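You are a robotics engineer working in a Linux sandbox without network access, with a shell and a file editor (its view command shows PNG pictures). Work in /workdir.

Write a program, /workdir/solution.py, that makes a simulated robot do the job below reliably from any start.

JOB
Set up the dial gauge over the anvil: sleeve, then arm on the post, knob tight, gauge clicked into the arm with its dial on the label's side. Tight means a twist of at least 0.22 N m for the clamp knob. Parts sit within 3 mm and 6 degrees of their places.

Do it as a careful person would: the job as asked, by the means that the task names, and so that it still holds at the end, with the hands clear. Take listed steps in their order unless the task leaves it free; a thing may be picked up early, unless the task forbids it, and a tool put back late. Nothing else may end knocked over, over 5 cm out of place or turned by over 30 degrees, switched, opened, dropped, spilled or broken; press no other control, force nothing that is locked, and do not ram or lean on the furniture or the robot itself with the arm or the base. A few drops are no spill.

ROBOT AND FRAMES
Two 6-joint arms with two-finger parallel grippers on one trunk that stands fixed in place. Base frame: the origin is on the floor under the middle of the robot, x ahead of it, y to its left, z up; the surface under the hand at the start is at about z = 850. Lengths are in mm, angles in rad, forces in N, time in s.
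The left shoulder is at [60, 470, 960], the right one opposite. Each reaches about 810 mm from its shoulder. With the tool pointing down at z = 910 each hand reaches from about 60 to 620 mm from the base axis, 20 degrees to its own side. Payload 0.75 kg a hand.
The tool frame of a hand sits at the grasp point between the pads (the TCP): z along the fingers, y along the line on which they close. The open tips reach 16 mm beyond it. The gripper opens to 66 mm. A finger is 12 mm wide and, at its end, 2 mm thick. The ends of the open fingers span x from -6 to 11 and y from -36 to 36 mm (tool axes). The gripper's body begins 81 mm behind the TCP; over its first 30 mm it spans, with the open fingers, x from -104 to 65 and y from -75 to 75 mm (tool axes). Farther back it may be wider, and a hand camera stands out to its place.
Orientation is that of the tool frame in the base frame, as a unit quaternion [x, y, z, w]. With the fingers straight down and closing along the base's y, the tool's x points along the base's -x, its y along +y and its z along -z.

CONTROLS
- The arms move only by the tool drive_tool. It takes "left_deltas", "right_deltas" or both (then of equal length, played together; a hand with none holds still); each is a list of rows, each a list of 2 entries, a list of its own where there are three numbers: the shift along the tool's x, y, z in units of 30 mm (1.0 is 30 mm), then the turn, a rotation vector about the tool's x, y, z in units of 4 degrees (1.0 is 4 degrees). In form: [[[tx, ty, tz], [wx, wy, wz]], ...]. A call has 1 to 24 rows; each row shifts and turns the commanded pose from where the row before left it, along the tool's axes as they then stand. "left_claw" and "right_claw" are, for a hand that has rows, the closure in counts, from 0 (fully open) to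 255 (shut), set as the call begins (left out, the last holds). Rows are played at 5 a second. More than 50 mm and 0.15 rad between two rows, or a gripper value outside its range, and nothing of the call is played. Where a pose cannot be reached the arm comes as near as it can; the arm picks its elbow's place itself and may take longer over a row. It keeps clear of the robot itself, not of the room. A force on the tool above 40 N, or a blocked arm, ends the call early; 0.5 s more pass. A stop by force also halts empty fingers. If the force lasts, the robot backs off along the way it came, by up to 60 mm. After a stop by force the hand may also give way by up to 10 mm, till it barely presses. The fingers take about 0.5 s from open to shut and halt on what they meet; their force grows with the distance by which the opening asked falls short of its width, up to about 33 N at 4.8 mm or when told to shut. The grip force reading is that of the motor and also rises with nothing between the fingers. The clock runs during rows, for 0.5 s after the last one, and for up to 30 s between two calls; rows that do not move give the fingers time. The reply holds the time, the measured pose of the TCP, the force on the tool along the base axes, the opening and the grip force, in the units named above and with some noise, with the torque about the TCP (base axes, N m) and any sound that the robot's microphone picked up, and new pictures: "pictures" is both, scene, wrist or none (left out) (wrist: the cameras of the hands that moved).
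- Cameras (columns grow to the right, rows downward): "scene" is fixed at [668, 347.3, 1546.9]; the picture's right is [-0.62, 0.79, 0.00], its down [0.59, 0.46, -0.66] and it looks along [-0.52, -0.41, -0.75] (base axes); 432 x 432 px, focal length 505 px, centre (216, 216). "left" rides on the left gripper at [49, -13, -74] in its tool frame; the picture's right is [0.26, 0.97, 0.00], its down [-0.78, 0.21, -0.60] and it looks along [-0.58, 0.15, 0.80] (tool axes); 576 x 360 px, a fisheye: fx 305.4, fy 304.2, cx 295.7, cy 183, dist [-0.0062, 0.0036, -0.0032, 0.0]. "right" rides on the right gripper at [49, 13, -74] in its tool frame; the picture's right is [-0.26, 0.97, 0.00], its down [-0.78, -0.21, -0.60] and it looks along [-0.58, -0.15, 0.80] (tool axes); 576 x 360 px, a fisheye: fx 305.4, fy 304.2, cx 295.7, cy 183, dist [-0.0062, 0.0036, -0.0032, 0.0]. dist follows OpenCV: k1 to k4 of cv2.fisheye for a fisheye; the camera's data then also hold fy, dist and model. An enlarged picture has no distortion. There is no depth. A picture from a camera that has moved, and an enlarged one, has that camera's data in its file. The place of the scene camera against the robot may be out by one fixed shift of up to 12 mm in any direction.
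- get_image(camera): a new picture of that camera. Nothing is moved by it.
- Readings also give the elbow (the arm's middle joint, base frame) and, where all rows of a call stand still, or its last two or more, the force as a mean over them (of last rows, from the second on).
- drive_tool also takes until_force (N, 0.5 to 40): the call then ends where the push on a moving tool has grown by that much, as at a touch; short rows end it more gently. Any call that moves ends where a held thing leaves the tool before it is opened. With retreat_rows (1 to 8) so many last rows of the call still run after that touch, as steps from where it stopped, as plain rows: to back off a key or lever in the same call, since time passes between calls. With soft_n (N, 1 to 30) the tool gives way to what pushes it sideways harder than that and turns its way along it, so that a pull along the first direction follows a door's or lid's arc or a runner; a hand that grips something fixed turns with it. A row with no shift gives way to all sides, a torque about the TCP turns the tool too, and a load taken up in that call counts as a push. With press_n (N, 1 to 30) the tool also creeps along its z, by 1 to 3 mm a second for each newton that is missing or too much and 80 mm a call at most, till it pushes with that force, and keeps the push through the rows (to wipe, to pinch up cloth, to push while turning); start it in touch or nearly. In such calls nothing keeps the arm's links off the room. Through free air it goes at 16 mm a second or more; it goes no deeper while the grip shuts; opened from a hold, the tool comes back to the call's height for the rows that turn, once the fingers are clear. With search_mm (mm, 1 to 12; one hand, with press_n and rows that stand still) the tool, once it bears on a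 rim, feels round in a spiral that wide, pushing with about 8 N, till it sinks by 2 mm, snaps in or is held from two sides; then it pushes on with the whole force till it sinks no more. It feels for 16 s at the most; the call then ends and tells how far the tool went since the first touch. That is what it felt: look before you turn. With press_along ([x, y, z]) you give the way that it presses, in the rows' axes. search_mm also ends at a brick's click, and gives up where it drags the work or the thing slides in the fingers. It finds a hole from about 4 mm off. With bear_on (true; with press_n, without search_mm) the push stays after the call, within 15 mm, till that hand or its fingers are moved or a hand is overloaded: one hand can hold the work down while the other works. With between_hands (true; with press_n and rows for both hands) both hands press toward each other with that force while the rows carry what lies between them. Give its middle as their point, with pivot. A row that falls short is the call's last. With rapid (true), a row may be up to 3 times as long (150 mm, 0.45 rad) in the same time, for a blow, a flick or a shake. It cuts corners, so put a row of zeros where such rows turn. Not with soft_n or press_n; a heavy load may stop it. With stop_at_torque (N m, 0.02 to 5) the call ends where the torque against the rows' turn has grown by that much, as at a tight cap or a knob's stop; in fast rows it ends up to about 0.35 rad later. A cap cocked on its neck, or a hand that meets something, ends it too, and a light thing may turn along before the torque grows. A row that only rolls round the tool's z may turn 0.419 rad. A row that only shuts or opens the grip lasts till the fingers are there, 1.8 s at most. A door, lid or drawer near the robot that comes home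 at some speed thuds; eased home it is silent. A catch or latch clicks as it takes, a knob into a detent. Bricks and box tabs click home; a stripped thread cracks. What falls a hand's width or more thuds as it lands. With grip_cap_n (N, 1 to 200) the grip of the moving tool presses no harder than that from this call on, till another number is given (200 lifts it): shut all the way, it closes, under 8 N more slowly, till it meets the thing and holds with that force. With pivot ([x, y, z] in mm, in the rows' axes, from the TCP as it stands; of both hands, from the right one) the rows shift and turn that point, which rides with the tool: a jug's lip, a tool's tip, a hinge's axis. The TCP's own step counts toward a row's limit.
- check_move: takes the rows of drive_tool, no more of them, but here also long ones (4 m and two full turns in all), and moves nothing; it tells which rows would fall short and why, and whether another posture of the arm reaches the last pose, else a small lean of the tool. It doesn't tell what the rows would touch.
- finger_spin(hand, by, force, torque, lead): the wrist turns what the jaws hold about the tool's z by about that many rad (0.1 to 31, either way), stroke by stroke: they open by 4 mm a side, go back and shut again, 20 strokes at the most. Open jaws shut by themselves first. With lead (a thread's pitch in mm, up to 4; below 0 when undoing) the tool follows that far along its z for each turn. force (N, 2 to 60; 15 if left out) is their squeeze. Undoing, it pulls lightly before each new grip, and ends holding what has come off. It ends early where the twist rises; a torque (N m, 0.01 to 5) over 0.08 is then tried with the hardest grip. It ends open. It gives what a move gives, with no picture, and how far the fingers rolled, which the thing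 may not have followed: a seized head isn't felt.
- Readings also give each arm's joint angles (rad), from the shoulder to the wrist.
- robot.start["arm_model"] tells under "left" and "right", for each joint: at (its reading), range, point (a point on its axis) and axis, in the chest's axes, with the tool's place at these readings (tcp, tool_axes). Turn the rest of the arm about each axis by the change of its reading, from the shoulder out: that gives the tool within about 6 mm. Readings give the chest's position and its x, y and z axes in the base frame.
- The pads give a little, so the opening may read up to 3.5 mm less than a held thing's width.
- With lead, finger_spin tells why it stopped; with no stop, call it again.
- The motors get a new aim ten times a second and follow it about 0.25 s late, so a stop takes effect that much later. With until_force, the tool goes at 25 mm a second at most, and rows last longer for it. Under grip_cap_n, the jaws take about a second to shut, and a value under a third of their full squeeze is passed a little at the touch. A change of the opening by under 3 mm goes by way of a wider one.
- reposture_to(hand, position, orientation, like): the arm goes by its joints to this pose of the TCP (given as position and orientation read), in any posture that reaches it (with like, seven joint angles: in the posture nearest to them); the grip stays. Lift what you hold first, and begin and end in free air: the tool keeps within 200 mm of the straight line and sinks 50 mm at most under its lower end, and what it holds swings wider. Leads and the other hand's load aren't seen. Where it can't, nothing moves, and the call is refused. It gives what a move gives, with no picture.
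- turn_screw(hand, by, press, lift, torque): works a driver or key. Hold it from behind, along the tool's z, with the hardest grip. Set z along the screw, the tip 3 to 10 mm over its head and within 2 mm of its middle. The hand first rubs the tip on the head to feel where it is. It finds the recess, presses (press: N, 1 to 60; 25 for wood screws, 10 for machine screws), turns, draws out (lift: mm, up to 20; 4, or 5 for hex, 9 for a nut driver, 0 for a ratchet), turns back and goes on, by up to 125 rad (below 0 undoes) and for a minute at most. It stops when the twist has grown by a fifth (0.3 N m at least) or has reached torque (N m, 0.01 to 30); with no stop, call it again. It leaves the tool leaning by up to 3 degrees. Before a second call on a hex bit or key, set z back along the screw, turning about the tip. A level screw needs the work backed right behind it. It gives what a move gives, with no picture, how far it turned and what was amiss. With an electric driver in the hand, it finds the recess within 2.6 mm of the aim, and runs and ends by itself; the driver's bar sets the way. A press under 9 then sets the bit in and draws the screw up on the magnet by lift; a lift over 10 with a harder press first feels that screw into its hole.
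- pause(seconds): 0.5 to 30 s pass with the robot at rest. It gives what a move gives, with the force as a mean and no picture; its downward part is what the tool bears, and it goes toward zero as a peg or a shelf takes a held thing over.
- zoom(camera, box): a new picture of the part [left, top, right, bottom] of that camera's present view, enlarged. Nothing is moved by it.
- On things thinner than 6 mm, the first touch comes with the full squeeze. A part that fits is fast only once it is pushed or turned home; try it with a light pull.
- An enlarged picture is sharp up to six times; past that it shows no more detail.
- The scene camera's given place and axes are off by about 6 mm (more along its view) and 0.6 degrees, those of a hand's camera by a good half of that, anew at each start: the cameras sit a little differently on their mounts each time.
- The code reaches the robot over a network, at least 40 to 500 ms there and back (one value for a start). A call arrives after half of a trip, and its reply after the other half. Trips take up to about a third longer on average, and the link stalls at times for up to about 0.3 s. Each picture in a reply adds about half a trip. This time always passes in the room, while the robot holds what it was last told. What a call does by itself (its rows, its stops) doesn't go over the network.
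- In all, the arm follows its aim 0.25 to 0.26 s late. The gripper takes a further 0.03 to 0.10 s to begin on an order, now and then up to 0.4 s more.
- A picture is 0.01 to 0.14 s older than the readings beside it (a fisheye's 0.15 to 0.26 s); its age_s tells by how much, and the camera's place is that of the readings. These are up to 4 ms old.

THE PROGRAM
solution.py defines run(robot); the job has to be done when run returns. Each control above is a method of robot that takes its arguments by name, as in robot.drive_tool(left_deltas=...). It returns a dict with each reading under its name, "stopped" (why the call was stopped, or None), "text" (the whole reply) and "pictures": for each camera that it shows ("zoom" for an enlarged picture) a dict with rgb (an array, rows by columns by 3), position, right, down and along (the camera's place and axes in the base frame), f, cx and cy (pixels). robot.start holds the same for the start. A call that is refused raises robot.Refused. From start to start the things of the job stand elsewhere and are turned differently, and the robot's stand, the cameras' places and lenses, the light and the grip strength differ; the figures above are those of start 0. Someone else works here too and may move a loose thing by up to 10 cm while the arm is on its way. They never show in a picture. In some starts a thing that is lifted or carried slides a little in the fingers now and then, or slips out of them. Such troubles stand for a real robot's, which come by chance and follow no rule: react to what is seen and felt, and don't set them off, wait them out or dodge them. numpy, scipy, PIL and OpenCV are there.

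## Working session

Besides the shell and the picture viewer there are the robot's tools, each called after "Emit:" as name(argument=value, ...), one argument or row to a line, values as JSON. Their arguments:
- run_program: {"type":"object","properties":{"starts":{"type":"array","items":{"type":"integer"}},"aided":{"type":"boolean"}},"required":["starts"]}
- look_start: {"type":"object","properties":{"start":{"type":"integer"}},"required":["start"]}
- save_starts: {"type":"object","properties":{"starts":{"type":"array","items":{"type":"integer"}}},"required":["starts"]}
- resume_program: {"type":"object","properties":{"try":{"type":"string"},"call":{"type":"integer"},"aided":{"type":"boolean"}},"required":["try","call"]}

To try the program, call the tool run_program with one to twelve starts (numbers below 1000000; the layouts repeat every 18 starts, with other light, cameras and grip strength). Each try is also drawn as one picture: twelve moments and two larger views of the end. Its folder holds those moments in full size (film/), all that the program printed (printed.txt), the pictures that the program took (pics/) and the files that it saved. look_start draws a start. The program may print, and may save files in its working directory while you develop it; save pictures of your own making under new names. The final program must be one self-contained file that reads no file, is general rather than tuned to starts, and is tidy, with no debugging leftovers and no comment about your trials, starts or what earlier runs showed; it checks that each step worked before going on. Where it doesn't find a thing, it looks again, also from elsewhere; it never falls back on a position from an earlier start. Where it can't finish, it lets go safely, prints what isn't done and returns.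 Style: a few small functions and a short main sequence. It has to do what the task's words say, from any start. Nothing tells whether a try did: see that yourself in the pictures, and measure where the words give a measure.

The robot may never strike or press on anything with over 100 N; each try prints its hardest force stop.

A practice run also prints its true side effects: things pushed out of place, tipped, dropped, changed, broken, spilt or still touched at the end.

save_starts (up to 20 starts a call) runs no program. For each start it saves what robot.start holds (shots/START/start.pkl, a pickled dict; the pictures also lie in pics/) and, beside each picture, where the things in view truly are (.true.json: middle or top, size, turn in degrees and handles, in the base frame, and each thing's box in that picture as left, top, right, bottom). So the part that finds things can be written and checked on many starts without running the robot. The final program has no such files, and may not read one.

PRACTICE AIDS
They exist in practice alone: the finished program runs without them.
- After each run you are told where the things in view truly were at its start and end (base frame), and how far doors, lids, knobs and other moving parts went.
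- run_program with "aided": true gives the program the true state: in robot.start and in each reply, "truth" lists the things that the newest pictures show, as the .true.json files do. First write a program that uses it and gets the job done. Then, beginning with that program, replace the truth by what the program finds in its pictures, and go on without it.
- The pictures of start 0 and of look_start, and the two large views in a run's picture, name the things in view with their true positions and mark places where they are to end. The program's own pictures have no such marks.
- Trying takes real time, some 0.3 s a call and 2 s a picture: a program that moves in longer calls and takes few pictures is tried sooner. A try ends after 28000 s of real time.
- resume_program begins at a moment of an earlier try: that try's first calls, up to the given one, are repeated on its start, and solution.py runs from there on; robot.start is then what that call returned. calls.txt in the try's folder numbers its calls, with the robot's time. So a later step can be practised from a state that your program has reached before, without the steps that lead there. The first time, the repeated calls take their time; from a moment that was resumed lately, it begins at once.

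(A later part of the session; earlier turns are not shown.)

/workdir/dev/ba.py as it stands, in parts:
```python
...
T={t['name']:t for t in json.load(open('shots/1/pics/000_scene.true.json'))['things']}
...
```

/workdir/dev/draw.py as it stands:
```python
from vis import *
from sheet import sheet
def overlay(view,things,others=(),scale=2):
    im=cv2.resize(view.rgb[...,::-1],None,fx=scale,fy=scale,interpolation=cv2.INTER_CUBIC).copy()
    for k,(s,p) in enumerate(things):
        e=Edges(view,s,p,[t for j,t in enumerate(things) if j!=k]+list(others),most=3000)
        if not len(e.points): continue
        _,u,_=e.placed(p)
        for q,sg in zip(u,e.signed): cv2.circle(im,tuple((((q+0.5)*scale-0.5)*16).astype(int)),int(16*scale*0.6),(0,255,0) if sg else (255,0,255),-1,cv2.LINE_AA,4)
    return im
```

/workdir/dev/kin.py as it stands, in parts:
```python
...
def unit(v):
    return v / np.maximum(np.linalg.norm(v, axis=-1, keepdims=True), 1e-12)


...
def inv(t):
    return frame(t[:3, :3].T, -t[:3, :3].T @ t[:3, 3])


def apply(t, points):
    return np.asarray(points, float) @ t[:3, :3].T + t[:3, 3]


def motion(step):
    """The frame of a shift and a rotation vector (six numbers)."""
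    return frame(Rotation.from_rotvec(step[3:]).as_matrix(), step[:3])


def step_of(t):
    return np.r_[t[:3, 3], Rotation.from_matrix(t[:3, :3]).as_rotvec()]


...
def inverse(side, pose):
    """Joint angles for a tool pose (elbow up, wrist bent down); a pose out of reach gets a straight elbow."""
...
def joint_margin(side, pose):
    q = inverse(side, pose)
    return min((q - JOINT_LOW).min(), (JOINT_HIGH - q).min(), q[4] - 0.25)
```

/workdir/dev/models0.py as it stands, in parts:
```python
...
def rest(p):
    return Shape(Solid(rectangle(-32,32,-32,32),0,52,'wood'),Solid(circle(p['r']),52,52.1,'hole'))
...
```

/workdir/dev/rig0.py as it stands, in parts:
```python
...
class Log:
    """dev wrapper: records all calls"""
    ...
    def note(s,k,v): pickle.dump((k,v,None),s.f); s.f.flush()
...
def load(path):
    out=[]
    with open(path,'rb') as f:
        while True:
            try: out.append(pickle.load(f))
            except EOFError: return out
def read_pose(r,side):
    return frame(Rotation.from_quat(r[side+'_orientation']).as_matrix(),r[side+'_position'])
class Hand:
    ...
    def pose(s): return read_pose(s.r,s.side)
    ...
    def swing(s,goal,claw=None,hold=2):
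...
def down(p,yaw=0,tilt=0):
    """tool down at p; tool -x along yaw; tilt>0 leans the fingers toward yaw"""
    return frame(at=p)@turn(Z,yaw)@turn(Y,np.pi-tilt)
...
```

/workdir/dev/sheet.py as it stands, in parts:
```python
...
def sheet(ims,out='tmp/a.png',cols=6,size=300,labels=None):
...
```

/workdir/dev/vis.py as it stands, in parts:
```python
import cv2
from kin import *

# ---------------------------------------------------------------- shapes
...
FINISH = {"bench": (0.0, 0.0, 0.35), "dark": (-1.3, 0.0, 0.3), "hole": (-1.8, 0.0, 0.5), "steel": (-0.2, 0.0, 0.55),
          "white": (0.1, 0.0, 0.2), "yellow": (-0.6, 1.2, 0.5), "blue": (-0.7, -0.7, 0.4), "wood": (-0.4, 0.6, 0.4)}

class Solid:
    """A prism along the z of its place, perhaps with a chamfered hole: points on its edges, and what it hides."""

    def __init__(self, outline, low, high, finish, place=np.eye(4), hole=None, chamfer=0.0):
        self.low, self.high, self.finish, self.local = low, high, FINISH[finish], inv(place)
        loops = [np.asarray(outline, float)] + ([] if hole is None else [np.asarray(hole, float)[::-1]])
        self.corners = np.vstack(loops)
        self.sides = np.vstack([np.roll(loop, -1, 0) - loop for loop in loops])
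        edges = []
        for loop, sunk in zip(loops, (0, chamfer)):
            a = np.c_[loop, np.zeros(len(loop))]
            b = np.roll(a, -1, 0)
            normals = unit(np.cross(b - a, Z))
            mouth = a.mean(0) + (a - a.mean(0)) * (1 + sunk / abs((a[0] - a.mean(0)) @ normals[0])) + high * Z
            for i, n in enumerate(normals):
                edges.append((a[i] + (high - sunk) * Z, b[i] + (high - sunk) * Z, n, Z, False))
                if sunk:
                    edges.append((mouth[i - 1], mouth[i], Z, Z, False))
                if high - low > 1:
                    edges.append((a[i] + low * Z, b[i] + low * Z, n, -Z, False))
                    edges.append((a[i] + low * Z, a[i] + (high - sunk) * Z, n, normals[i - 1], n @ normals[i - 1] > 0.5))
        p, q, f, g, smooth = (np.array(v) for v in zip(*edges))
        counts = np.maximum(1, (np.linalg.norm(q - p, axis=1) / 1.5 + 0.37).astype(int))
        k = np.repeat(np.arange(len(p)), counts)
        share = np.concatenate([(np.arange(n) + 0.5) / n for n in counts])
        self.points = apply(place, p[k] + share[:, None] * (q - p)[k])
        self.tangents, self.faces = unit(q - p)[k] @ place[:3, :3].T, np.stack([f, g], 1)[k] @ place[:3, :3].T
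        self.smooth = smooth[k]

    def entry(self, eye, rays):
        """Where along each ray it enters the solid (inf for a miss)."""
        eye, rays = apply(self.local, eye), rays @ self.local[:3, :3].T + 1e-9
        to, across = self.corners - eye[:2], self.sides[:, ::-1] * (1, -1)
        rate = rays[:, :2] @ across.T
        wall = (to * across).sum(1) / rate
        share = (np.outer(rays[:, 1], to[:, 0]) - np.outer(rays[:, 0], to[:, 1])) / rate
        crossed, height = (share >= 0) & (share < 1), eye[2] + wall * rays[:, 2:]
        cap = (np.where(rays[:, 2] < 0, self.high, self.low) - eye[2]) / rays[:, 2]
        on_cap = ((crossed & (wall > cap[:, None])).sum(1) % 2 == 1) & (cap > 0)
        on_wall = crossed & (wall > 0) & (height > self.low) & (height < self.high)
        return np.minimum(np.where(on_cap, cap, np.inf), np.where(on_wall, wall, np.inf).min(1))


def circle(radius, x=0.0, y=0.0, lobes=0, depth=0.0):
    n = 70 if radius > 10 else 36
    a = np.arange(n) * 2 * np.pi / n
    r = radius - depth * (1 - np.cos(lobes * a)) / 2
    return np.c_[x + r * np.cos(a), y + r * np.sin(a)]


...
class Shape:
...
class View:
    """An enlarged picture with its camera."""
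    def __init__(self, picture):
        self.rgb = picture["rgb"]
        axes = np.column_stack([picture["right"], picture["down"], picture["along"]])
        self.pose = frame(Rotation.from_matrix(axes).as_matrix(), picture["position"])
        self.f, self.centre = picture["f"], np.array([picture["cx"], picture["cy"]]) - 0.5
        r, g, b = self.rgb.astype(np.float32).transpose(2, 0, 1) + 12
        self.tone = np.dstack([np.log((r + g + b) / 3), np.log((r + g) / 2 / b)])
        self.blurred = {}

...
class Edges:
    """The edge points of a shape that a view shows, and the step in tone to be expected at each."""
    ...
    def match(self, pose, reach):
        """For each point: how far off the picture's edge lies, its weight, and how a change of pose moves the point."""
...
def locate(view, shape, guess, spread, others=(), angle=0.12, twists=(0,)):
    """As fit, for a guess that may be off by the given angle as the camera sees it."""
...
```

```bash
cd /workdir; python3 - <<'EOF'
s=open('dev/vis.py').read()
s=s.replace('''def circle(''','''class Lump:
    """The convex hull of some points, to be used like a Solid."""

    def __init__(self, corners, finish):
        hull, self.finish = ConvexHull(corners), FINISH[finish]
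        self.planes = hull.equations
        edges = [(*hull.points[np.intersect1d(hull.simplices[i], hull.simplices[j])], self.planes[i, :3], self.planes[j, :3], True)
                 for i, near in enumerate(hull.neighbors) for j in near if i < j and self.planes[i, :3] @ self.planes[j, :3] < 0.999]
        self.points, self.tangents, self.faces, self.smooth = edge_points(edges, np.eye(4))

    def entry(self, eye, rays):
        rate = rays @ self.planes[:, :3].T + 1e-12
        t = -(self.planes[:, :3] @ eye + self.planes[:, 3]) / rate
        first = np.where(rate < 0, t, -np.inf).max(1)
        return np.where((first > 0) & (first < np.where(rate > 0, t, np.inf).min(1)), first, np.inf)


def circle(''',1)
a=s.index("        p, q, f, g, smooth = (np"); b=s.index("    def entry")
s=s[:a]+"        self.points, self.tangents, self.faces, self.smooth = edge_points(edges, place)\n\n"+s[b:]
s=s.replace('''class Solid:''','''def edge_points(edges, place):
    """Points along edges (two ends, two face normals, whether the faces blend), with what their edge has."""
    p, q, f, g, smooth = (np.array(v) for v in zip(*edges))
    counts = np.maximum(1, (np.linalg.norm(q - p, axis=1) / 1.5 + 0.37).astype(int))
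    k = np.repeat(np.arange(len(p)), counts)
    share = np.concatenate([(np.arange(n) + 0.5) / n for n in counts])
    rot = place[:3, :3].T
    return apply(place, p[k] + share[:, None] * (q - p)[k]), unit(q - p)[k] @ rot, np.stack([f, g], 1)[k] @ rot, smooth[k]


class Solid:''',1)
s=s.replace("import cv2\n","import cv2\nfrom scipy.spatial import ConvexHull\n",1)
s=s.replace('''        self.tone = np.dstack([np.log((r + g + b) / 3), np.log((r + g) / 2 / b)])''','''        light = (r + g + b) / 3
        self.tone = np.dstack([light, (r + g) / 2 - b]) / cv2.GaussianBlur(light, (0, 0), 25)[..., None]''')
open('dev/vis.py','w').write(s)
EOF
cat > dev/fing.py <<'EOF'
import sys,time,glob,pickle; sys.path.insert(0,'/workdir/dev')
from draw import *
from rig0 import load,read_pose
from scipy.spatial import cKDTree
np.set_printoptions(precision=2,suppress=True,linewidth=200)
def fingers(p,w):
    c=np.array([(x,y,z) for z,xs,t in [(16,(p['x0'],p['x1']),p['t0']),(-14,(p['X0'],p['X1']),p['t1'])] for x in xs for y in (0,t)])
    c[4:,1]+=p['in']
    return Shape(*[Lump((c+[0,w/2,0])*[1,s,1],'dark') for s in (1,-1)])
def undist(pic,f=450,n=576):
    u=np.stack(np.meshgrid(np.arange(n),np.arange(n)),-1)+.5; d=(u-n/2)/f; r=np.linalg.norm(d,axis=-1); th=np.arctan(r); k=pic['dist']
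    td=th*(1+k[0]*th**2+k[1]*th**4+k[2]*th**6); m=d*(td/r)[...,None]*[pic['f'],pic['fy']]+[pic['cx']-.5,pic['cy']-.5]
    return {**pic,'rgb':cv2.remap(pic['rgb'],m[...,0].astype('f'),m[...,1].astype('f'),cv2.INTER_CUBIC),'f':f,'cx':n/2,'cy':n/2}
G=[]
for d in sorted(glob.glob('runs/006*')):
    L=load(d+'/log.pkl'); g={}
    for i,(n,k,r) in enumerate(L):
        if n=='fingers':
            w=L[i-1][2][k+'_width']; v=View(L[i+1][2]['pictures']['zoom']); st=L[0][2]
            if w>10: g.setdefault(k,[inv(View(st['pictures'][k]).pose)@read_pose(st,k),[]])[1].append((v,w))
    G+=list(g.values())
nz=len(G)
for i in range(18):
    st=pickle.load(open(f'shots/{i}/start.pkl','rb'))
    for k in ('left','right'):
        v=View(undist(st['pictures'][k])); G.append([inv(v.pose)@read_pose(st,k),[(v,66)]])
p={'x0':-5,'x1':5,'t0':2,'X0':-7,'X1':14,'t1':17,'in':0}; p0=dict(p); keys=list(p); sp=np.array([2,2,2,.005,.005,.005])
Q=[locate(g[1][0][0],fingers(p,66),g[0],sp,angle=.06)[0] for g in G]
for reach in (16,16,12,12,8,8,6,6,4,4,3,3):
    H=np.eye(len(keys))*.05; b=np.array([p0[k]-p[k] for k in keys])*.05; st=[]
    for gi,(g0,vs) in enumerate(G):
        A=np.diag(1/sp**2); a=-step_of(inv(g0)@Q[gi])/sp**2; B=0
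        for v,wd in vs:
            sh=fingers(p,wd); tree=cKDTree(sh.points); D=np.array([(lambda s2: (s2.points[cKDTree(s2.points).query(sh.points)[1]]-sh.points)/1e-4)(fingers({**p,k:p[k]+1e-4},wd)) for k in keys]); D[np.abs(D)>5]=0
            e=Edges(v,sh,Q[gi]); off,w,J=e.match(Q[gi],reach); w=w/(1+(off/(.4*reach))**2)**2/3*(e.points[:,2]>-13.9)*(1 if gi<nz else .3)
            Jp=np.einsum('knj,nj->nk',D[:,tree.query(e.points)[1]],J[:,:3])
            A=A+J.T@(w[:,None]*J); a=a+J.T@(w*off); B=B+J.T@(w[:,None]*Jp); H+=Jp.T@(w[:,None]*Jp); b+=Jp.T@(w*off)
        Ai=np.linalg.inv(A); H-=B.T@Ai@B; b-=B.T@Ai@a; st.append((Ai,a,B))
    dp=np.linalg.solve(H,b); p={k:p[k]+d for k,d in zip(keys,dp)}
    for gi,(Ai,a,B) in enumerate(st): Q[gi]=Q[gi]@motion(Ai@(a-B@dp))
print({k:round(float(x),2) for k,x in p.items()},np.sqrt(np.diag(np.linalg.inv(H))))
E=np.array([step_of(inv(g[0])@q) for g,q in zip(G,Q)])*[1,1,1,57,57,57]
print(E[:nz]); print(E[nz::2].mean(0),E[nz+1::2].mean(0),E[nz:].std(0),np.abs(E).max(0))
sheet([overlay(v,[(fingers(p,w),q)]) for g,q in list(zip(G,Q))[:3] for v,w in g[1]],cols=3,size=500)
EOF
python3 dev/fing.py; python3 dev/ba.py 2>&1 >tmp/ba.txt; grep "{" tmp/ba.txt | cut -c1-230; python3 dev/fing.py >/dev/null
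```

```text
   {'h': 38.09, 'pw': 8.48, 'py': 38.19, 'pt': 90.94, 'sr': 3.99, 'st': 103.35, 'ar': 15.91, 'ay': -34.1, 'at': 44.81, 'l0': 12.55, 'l1': 28.97, 'lw': 45.38} [0.11 0.02 0.06 0.16 0.03 0.19 0.02 0.04 0.12 0.13 0.13 0.11]
   {'b0': 15.82, 'b1': 30.39, 'w': 10.95, 'h': 17.55, 'h0': -0.12, 'H': 17.51, 'q': 9.32, 'c': 1.4, 'rh': 4.27, 'r1': 8.53, 'r0': 5.63, 'd': 72.24} [0.04 0.06 0.02 0.15 0.16 0.12 0.03 0.04 0.04 0.03 0.02 0.05]
   {'h': 34.99, 'r': 12.37, 'c': 1.22} [0.13 0.03 0.03]
   {'d': 2.32, 'h0': 14.07, 'h1': 25.49, 'r': 10.95} [0.04 0.13 0.13 0.07]
   {'rb': 27.12, 'back': 8.58, 'bz': 6.95, 'f': 10.94, 'rd': 25.29, 'rc': 6.93, 'c': 32.19, 's': 54.38, 'rp': 1.54, 't': 77.28, 'rt': 4.0, 'top': 33.88} [0.05 0.14 0.1  0.09 0.03 0.1  0.07 0.08 0.05 0.12 0.07 0.09]
   {'r': 4.72} [0.04]Traceback (most recent call last):
  File "/workdir/dev/fing.py", line 34, in <module>
    sh=fingers(p,wd); tree=cKDTree(sh.points); D=np.array([(lambda s2: (s2.points[cKDTree(s2.points).query(sh.points)[1]]-sh.points)/1e-4)(fingers({**p,k:p[k]+1e-4},wd)) for k in keys]); D[np.abs(D)>5]=0
                                                                                                                                           ~~~~~~~^^^^^^^^^^^^^^^^^^^^^^
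  File "/workdir/dev/fing.py", line 8, in fingers
    c[4:,1]+=p['in']
numpy._core._exceptions._UFuncOutputCastingError: Cannot cast ufunc 'add' output from dtype('float64') to dtype('int64') with casting rule 'same_kind'
Traceback (most recent call last):
  File "/workdir/dev/fing.py", line 34, in <module>
    sh=fingers(p,wd); tree=cKDTree(sh.points); D=np.array([(lambda s2: (s2.points[cKDTree(s2.points).query(sh.points)[1]]-sh.points)/1e-4)(fingers({**p,k:p[k]+1e-4},wd)) for k in keys]); D[np.abs(D)>5]=0
                                                                                                                                           ~~~~~~~^^^^^^^^^^^^^^^^^^^^^^
  File "/workdir/dev/fing.py", line 8, in fingers
    c[4:,1]+=p['in']
numpy._core._exceptions._UFuncOutputCastingError: Cannot cast ufunc 'add' output from dtype('float64') to dtype('int64') with casting rule 'same_kind'
```

View /workdir/tmp/a.png

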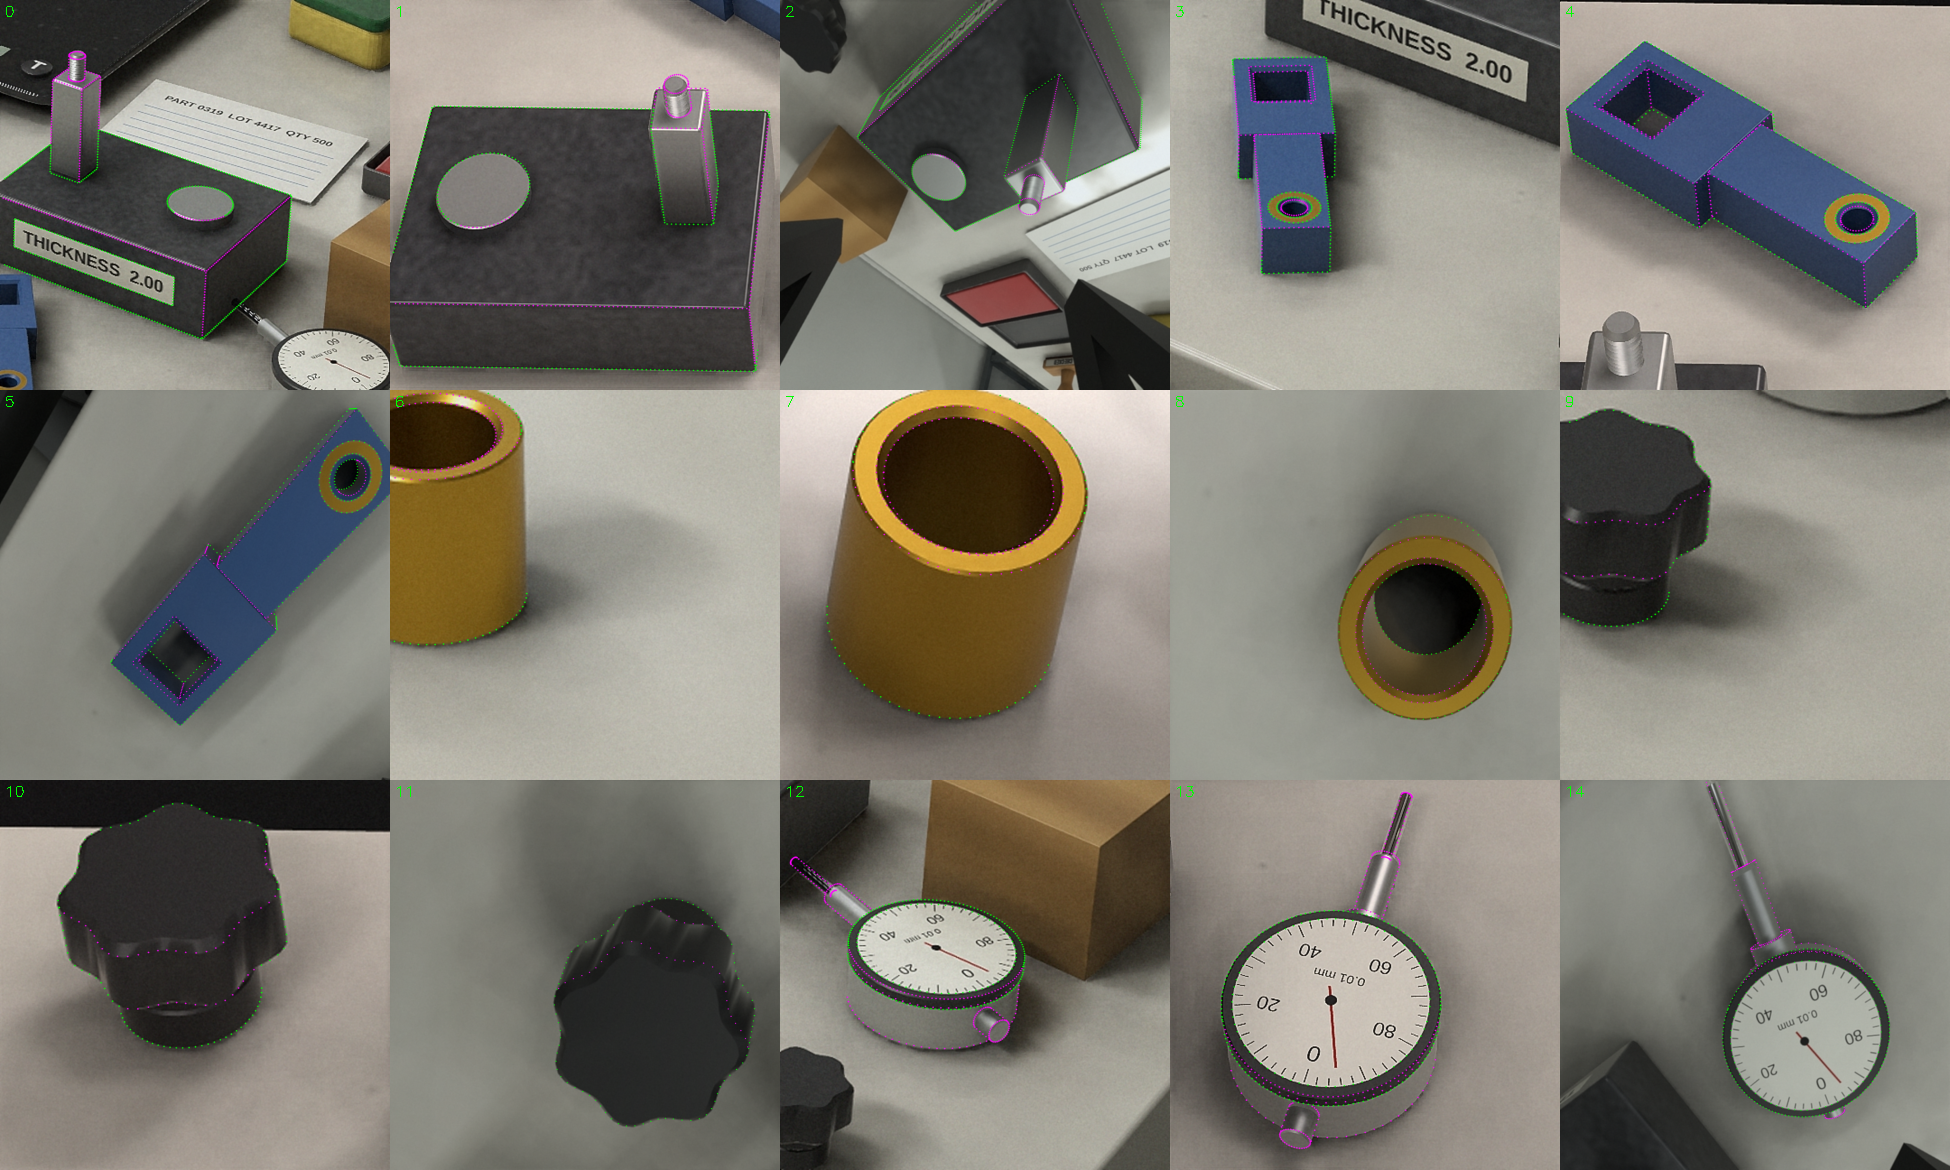

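```bash
cd /workdir; sed -i "s/for x in xs for y in (0,t)\])/for x in xs for y in (0,t)],float)/" dev/fing.py; python3 dev/fing.py
```

```text
{'x0': -1.29, 'x1': 9.07, 't0': -0.02, 'X0': -11.55, 'X1': 14.5, 't1': 12.45, 'in': 2.69} [0.33 0.31 0.06 0.36 0.33 0.39 0.09]
[[-2.3   5.39  3.6  -0.1  -0.08  0.34]
 [-0.24 -0.3  -2.21 -0.09  0.14 -0.16]
 [-1.55  1.31  2.08  0.01  0.05 -0.1 ]
 [-0.75 -0.02  0.41  0.04  0.1  -0.12]
 [ 1.67  2.87  0.3  -0.13 -0.07  0.03]
 [ 2.88  0.62 -4.5   0.02  0.02  0.12]]
[-0.11 -0.22 -0.44 -0.02 -0.01  0.05] [ 0.16 -0.53 -1.    0.04  0.   -0.04] [2.77 2.84 2.69 0.08 0.02 0.12] [6.96 8.55 5.43 0.19 0.14 0.34]
```

View /workdir/tmp/a.png

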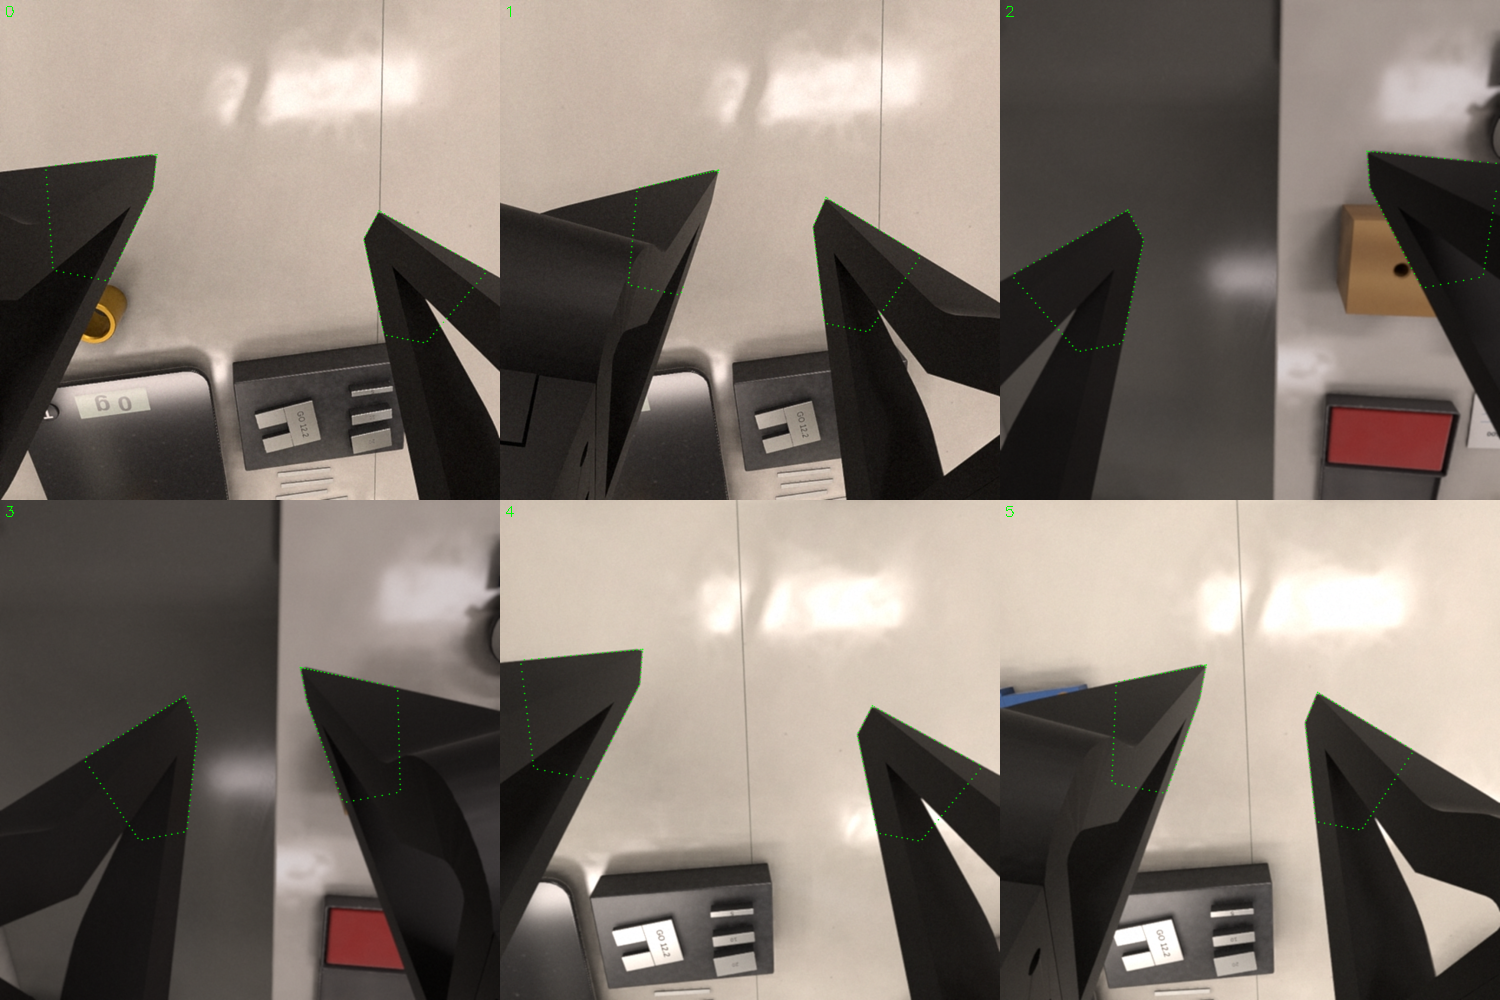

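```bash
cd /workdir
cat > solution.py <<'EOF'
import sys; sys.path.insert(0,'/workdir/dev')
from rig0 import *
def run(robot):
    robot=Log(robot)
    H={s:Hand(robot,s) for s in ('left','right')}
    for x in (250,395):
        for s in sorted(H,key=lambda s:abs(H[s].pose[1,3])):
            h=H[s]; sg=1 if s=='left' else -1
            h.swing(down([x,140*sg,1080],-sg*0.25+0*sg)); robot.note('survey',s); robot.zoom(camera=s,box=[125,0,465,230])
    for s in H: H[s].swing(down([250,330*(1 if s=='left' else -1),1080],0))
    robot.note('scene',0); robot.zoom(camera='scene',box=[0,0,432,432])
EOF
python3 - <<'EOF'
import sys; sys.path.insert(0,'/workdir/dev')
from rig0 import *
np.set_printoptions(precision=2,suppress=True,linewidth=200)
for x in (250,395): print(joint_margin('left',down([x,140,1080],-.25)))
L=load('runs/005_start11/log.pkl'); cmd={s:read_pose(L[0][2],s) for s in ('left','right')}; n=0
for c,k,r in L:
    if c=='drive_tool':
        s='left' if 'left_deltas' in k else 'right'; q0=inverse(s,cmd[s])
        for t,w in k[s+'_deltas']: cmd[s]=cmd[s]@motion(np.r_[np.array(t)*30,np.array(w)*np.radians(4)])
        q=inverse(s,cmd[s]); n+=1
        if n%2: print(s[0],np.degrees(q-q0).round(0),np.degrees(inverse(s,read_pose(r,s))-q),read_pose(r,s)[:3,3]-cmd[s][:3,3],r[s+'_contact_force'])
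EOF
```

```text
0.47561173424551084
0.31786971157593635
l [ 14. -32.  33.  -0.  -2.  48.] [ 0.07  0.12 -0.23 -0.18 -0.08 -0.13] [ 0.8 -1.   0.7] [4.2, -3.6, 3.2]
l [-22.  55. -52.  -0. -32.   2.] [ 0.01  0.34 -0.72  0.19  1.15 -0.23] [-0.03  1.26 -0.59] [-5.9, 11.5, -2.6]
l [  1.  -1.   2.   0.  -1. -68.] [-0.16  1.   -0.22 -0.25  0.01  0.31] [-0.18 -2.5  -6.9 ] [8.9, -7.1, 1.6]
l [-29.  21. -35.   0.  14. -68.] [-0.25  0.54 -1.02  0.32  0.83  0.2 ] [-1.12 -0.6   0.2 ] [-5.5, 10.2, -2.9]
l [ -2.  -0.   0.  -0.  -0. 136.] [ 0.08  1.47 -1.2   0.46  0.88 -0.35] [ 2.55 -0.11 -7.5 ] [1.2, -0.6, -1.2]
l [13. -3.  5.  0. 19.  0.] [-0.14  1.83 -1.52 -0.01  0.97 -0.2 ] [-0.37 -1.9  -9.6 ] [1.1, -1.1, -2.7]
l [ -2.  -0.   0.  -0.  -0. 136.] [ 0.13  1.47 -1.21 -0.    0.77 -0.42] [ 1.72 -0.39 -7.6 ] [0.7, -1.4, -2.0]
r [ 12.  63. -73.   0.  11.  -2.] [-0.29 -0.04  0.06  0.2   0.15  0.25] [ 1.03 -1.85  0.1 ] [-10.5, -11.2, -5.0]
r [ -2.   0.   0.  -0.  -0. 135.] [ 0.2   1.24 -0.84  0.31  0.61 -0.31] [-1.26  2.92 -7.  ] [1.0, 0.0, -1.9]
r [  0.  -1.   1.   0.  -0. -29.] [-0.44  1.18 -0.45  0.42 -0.01  0.12] [ 3.55  0.28 -8.2 ] [11.2, 13.1, 5.3]
r [ -8.   5.  -6.  14.   7. -45.] [-0.16 -0.69  1.1   0.38 -0.3   0.19] [-2.64 -2.49 -0.33] [-7.6, -4.9, -3.5]
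r [ -8. -10.  21.  14. -25. -45.] [ 0.13  0.65 -0.35  0.14  0.48  0.3 ] [-0.7   1.37 -3.79] [5.6, 6.8, 1.4]
r [ -8.   0.   0.  13.  -0. 163.] [ 0.17 -0.4   0.51  0.15 -0.26 -0.54] [-2.39  0.21  0.58] [-1.1, 0.4, 1.4]
r [  24.   16.  -25.  -11.   22. -139.] [-0.21 -0.38  0.44 -0.03  0.1   0.56] [ 0.92 -2.68  1.1 ] [-4.7, -12.6, -3.8]
r [  1.  -2.   3.   0.  -1. -68.] [-0.45  1.12 -0.46  0.11  0.03  0.27] [ 4.05  0.41 -7.4 ] [4.4, 7.7, 0.3]
r [-12. -15.  23.   0.  -8. -68.] [ 0.23  0.64 -0.05  0.21 -0.18  0.3 ] [-1.23  2.4  -4.6 ] [5.9, 8.0, 1.3]
r [ -3.   0.   0.  -0.  -0. 135.] [ 0.25  0.57 -0.1   0.16  0.16 -0.34] [-1.79  1.65 -3.7 ] [0.8, 1.7, -1.1]
r [ -7.   5.  -9.  13.   9. -43.] [ 0.08 -0.06  0.07 -0.02  0.32  0.35] [-1.53 -0.58 -0.13] [-8.4, -10.0, -4.1]
r [-28. -19.  28.  13.   6. -43.] [-0.01  0.69 -0.02  0.48 -0.34  0.23] [ 0.33  2.26 -5.  ] [7.9, 6.9, 1.9]
r [ -3.  -0.   0.  -0.  -0. 135.] [ 0.05  0.63 -0.15  0.49  0.2  -0.53] [-1.02  1.84 -3.8 ] [2.3, 2.2, 0.0]
```

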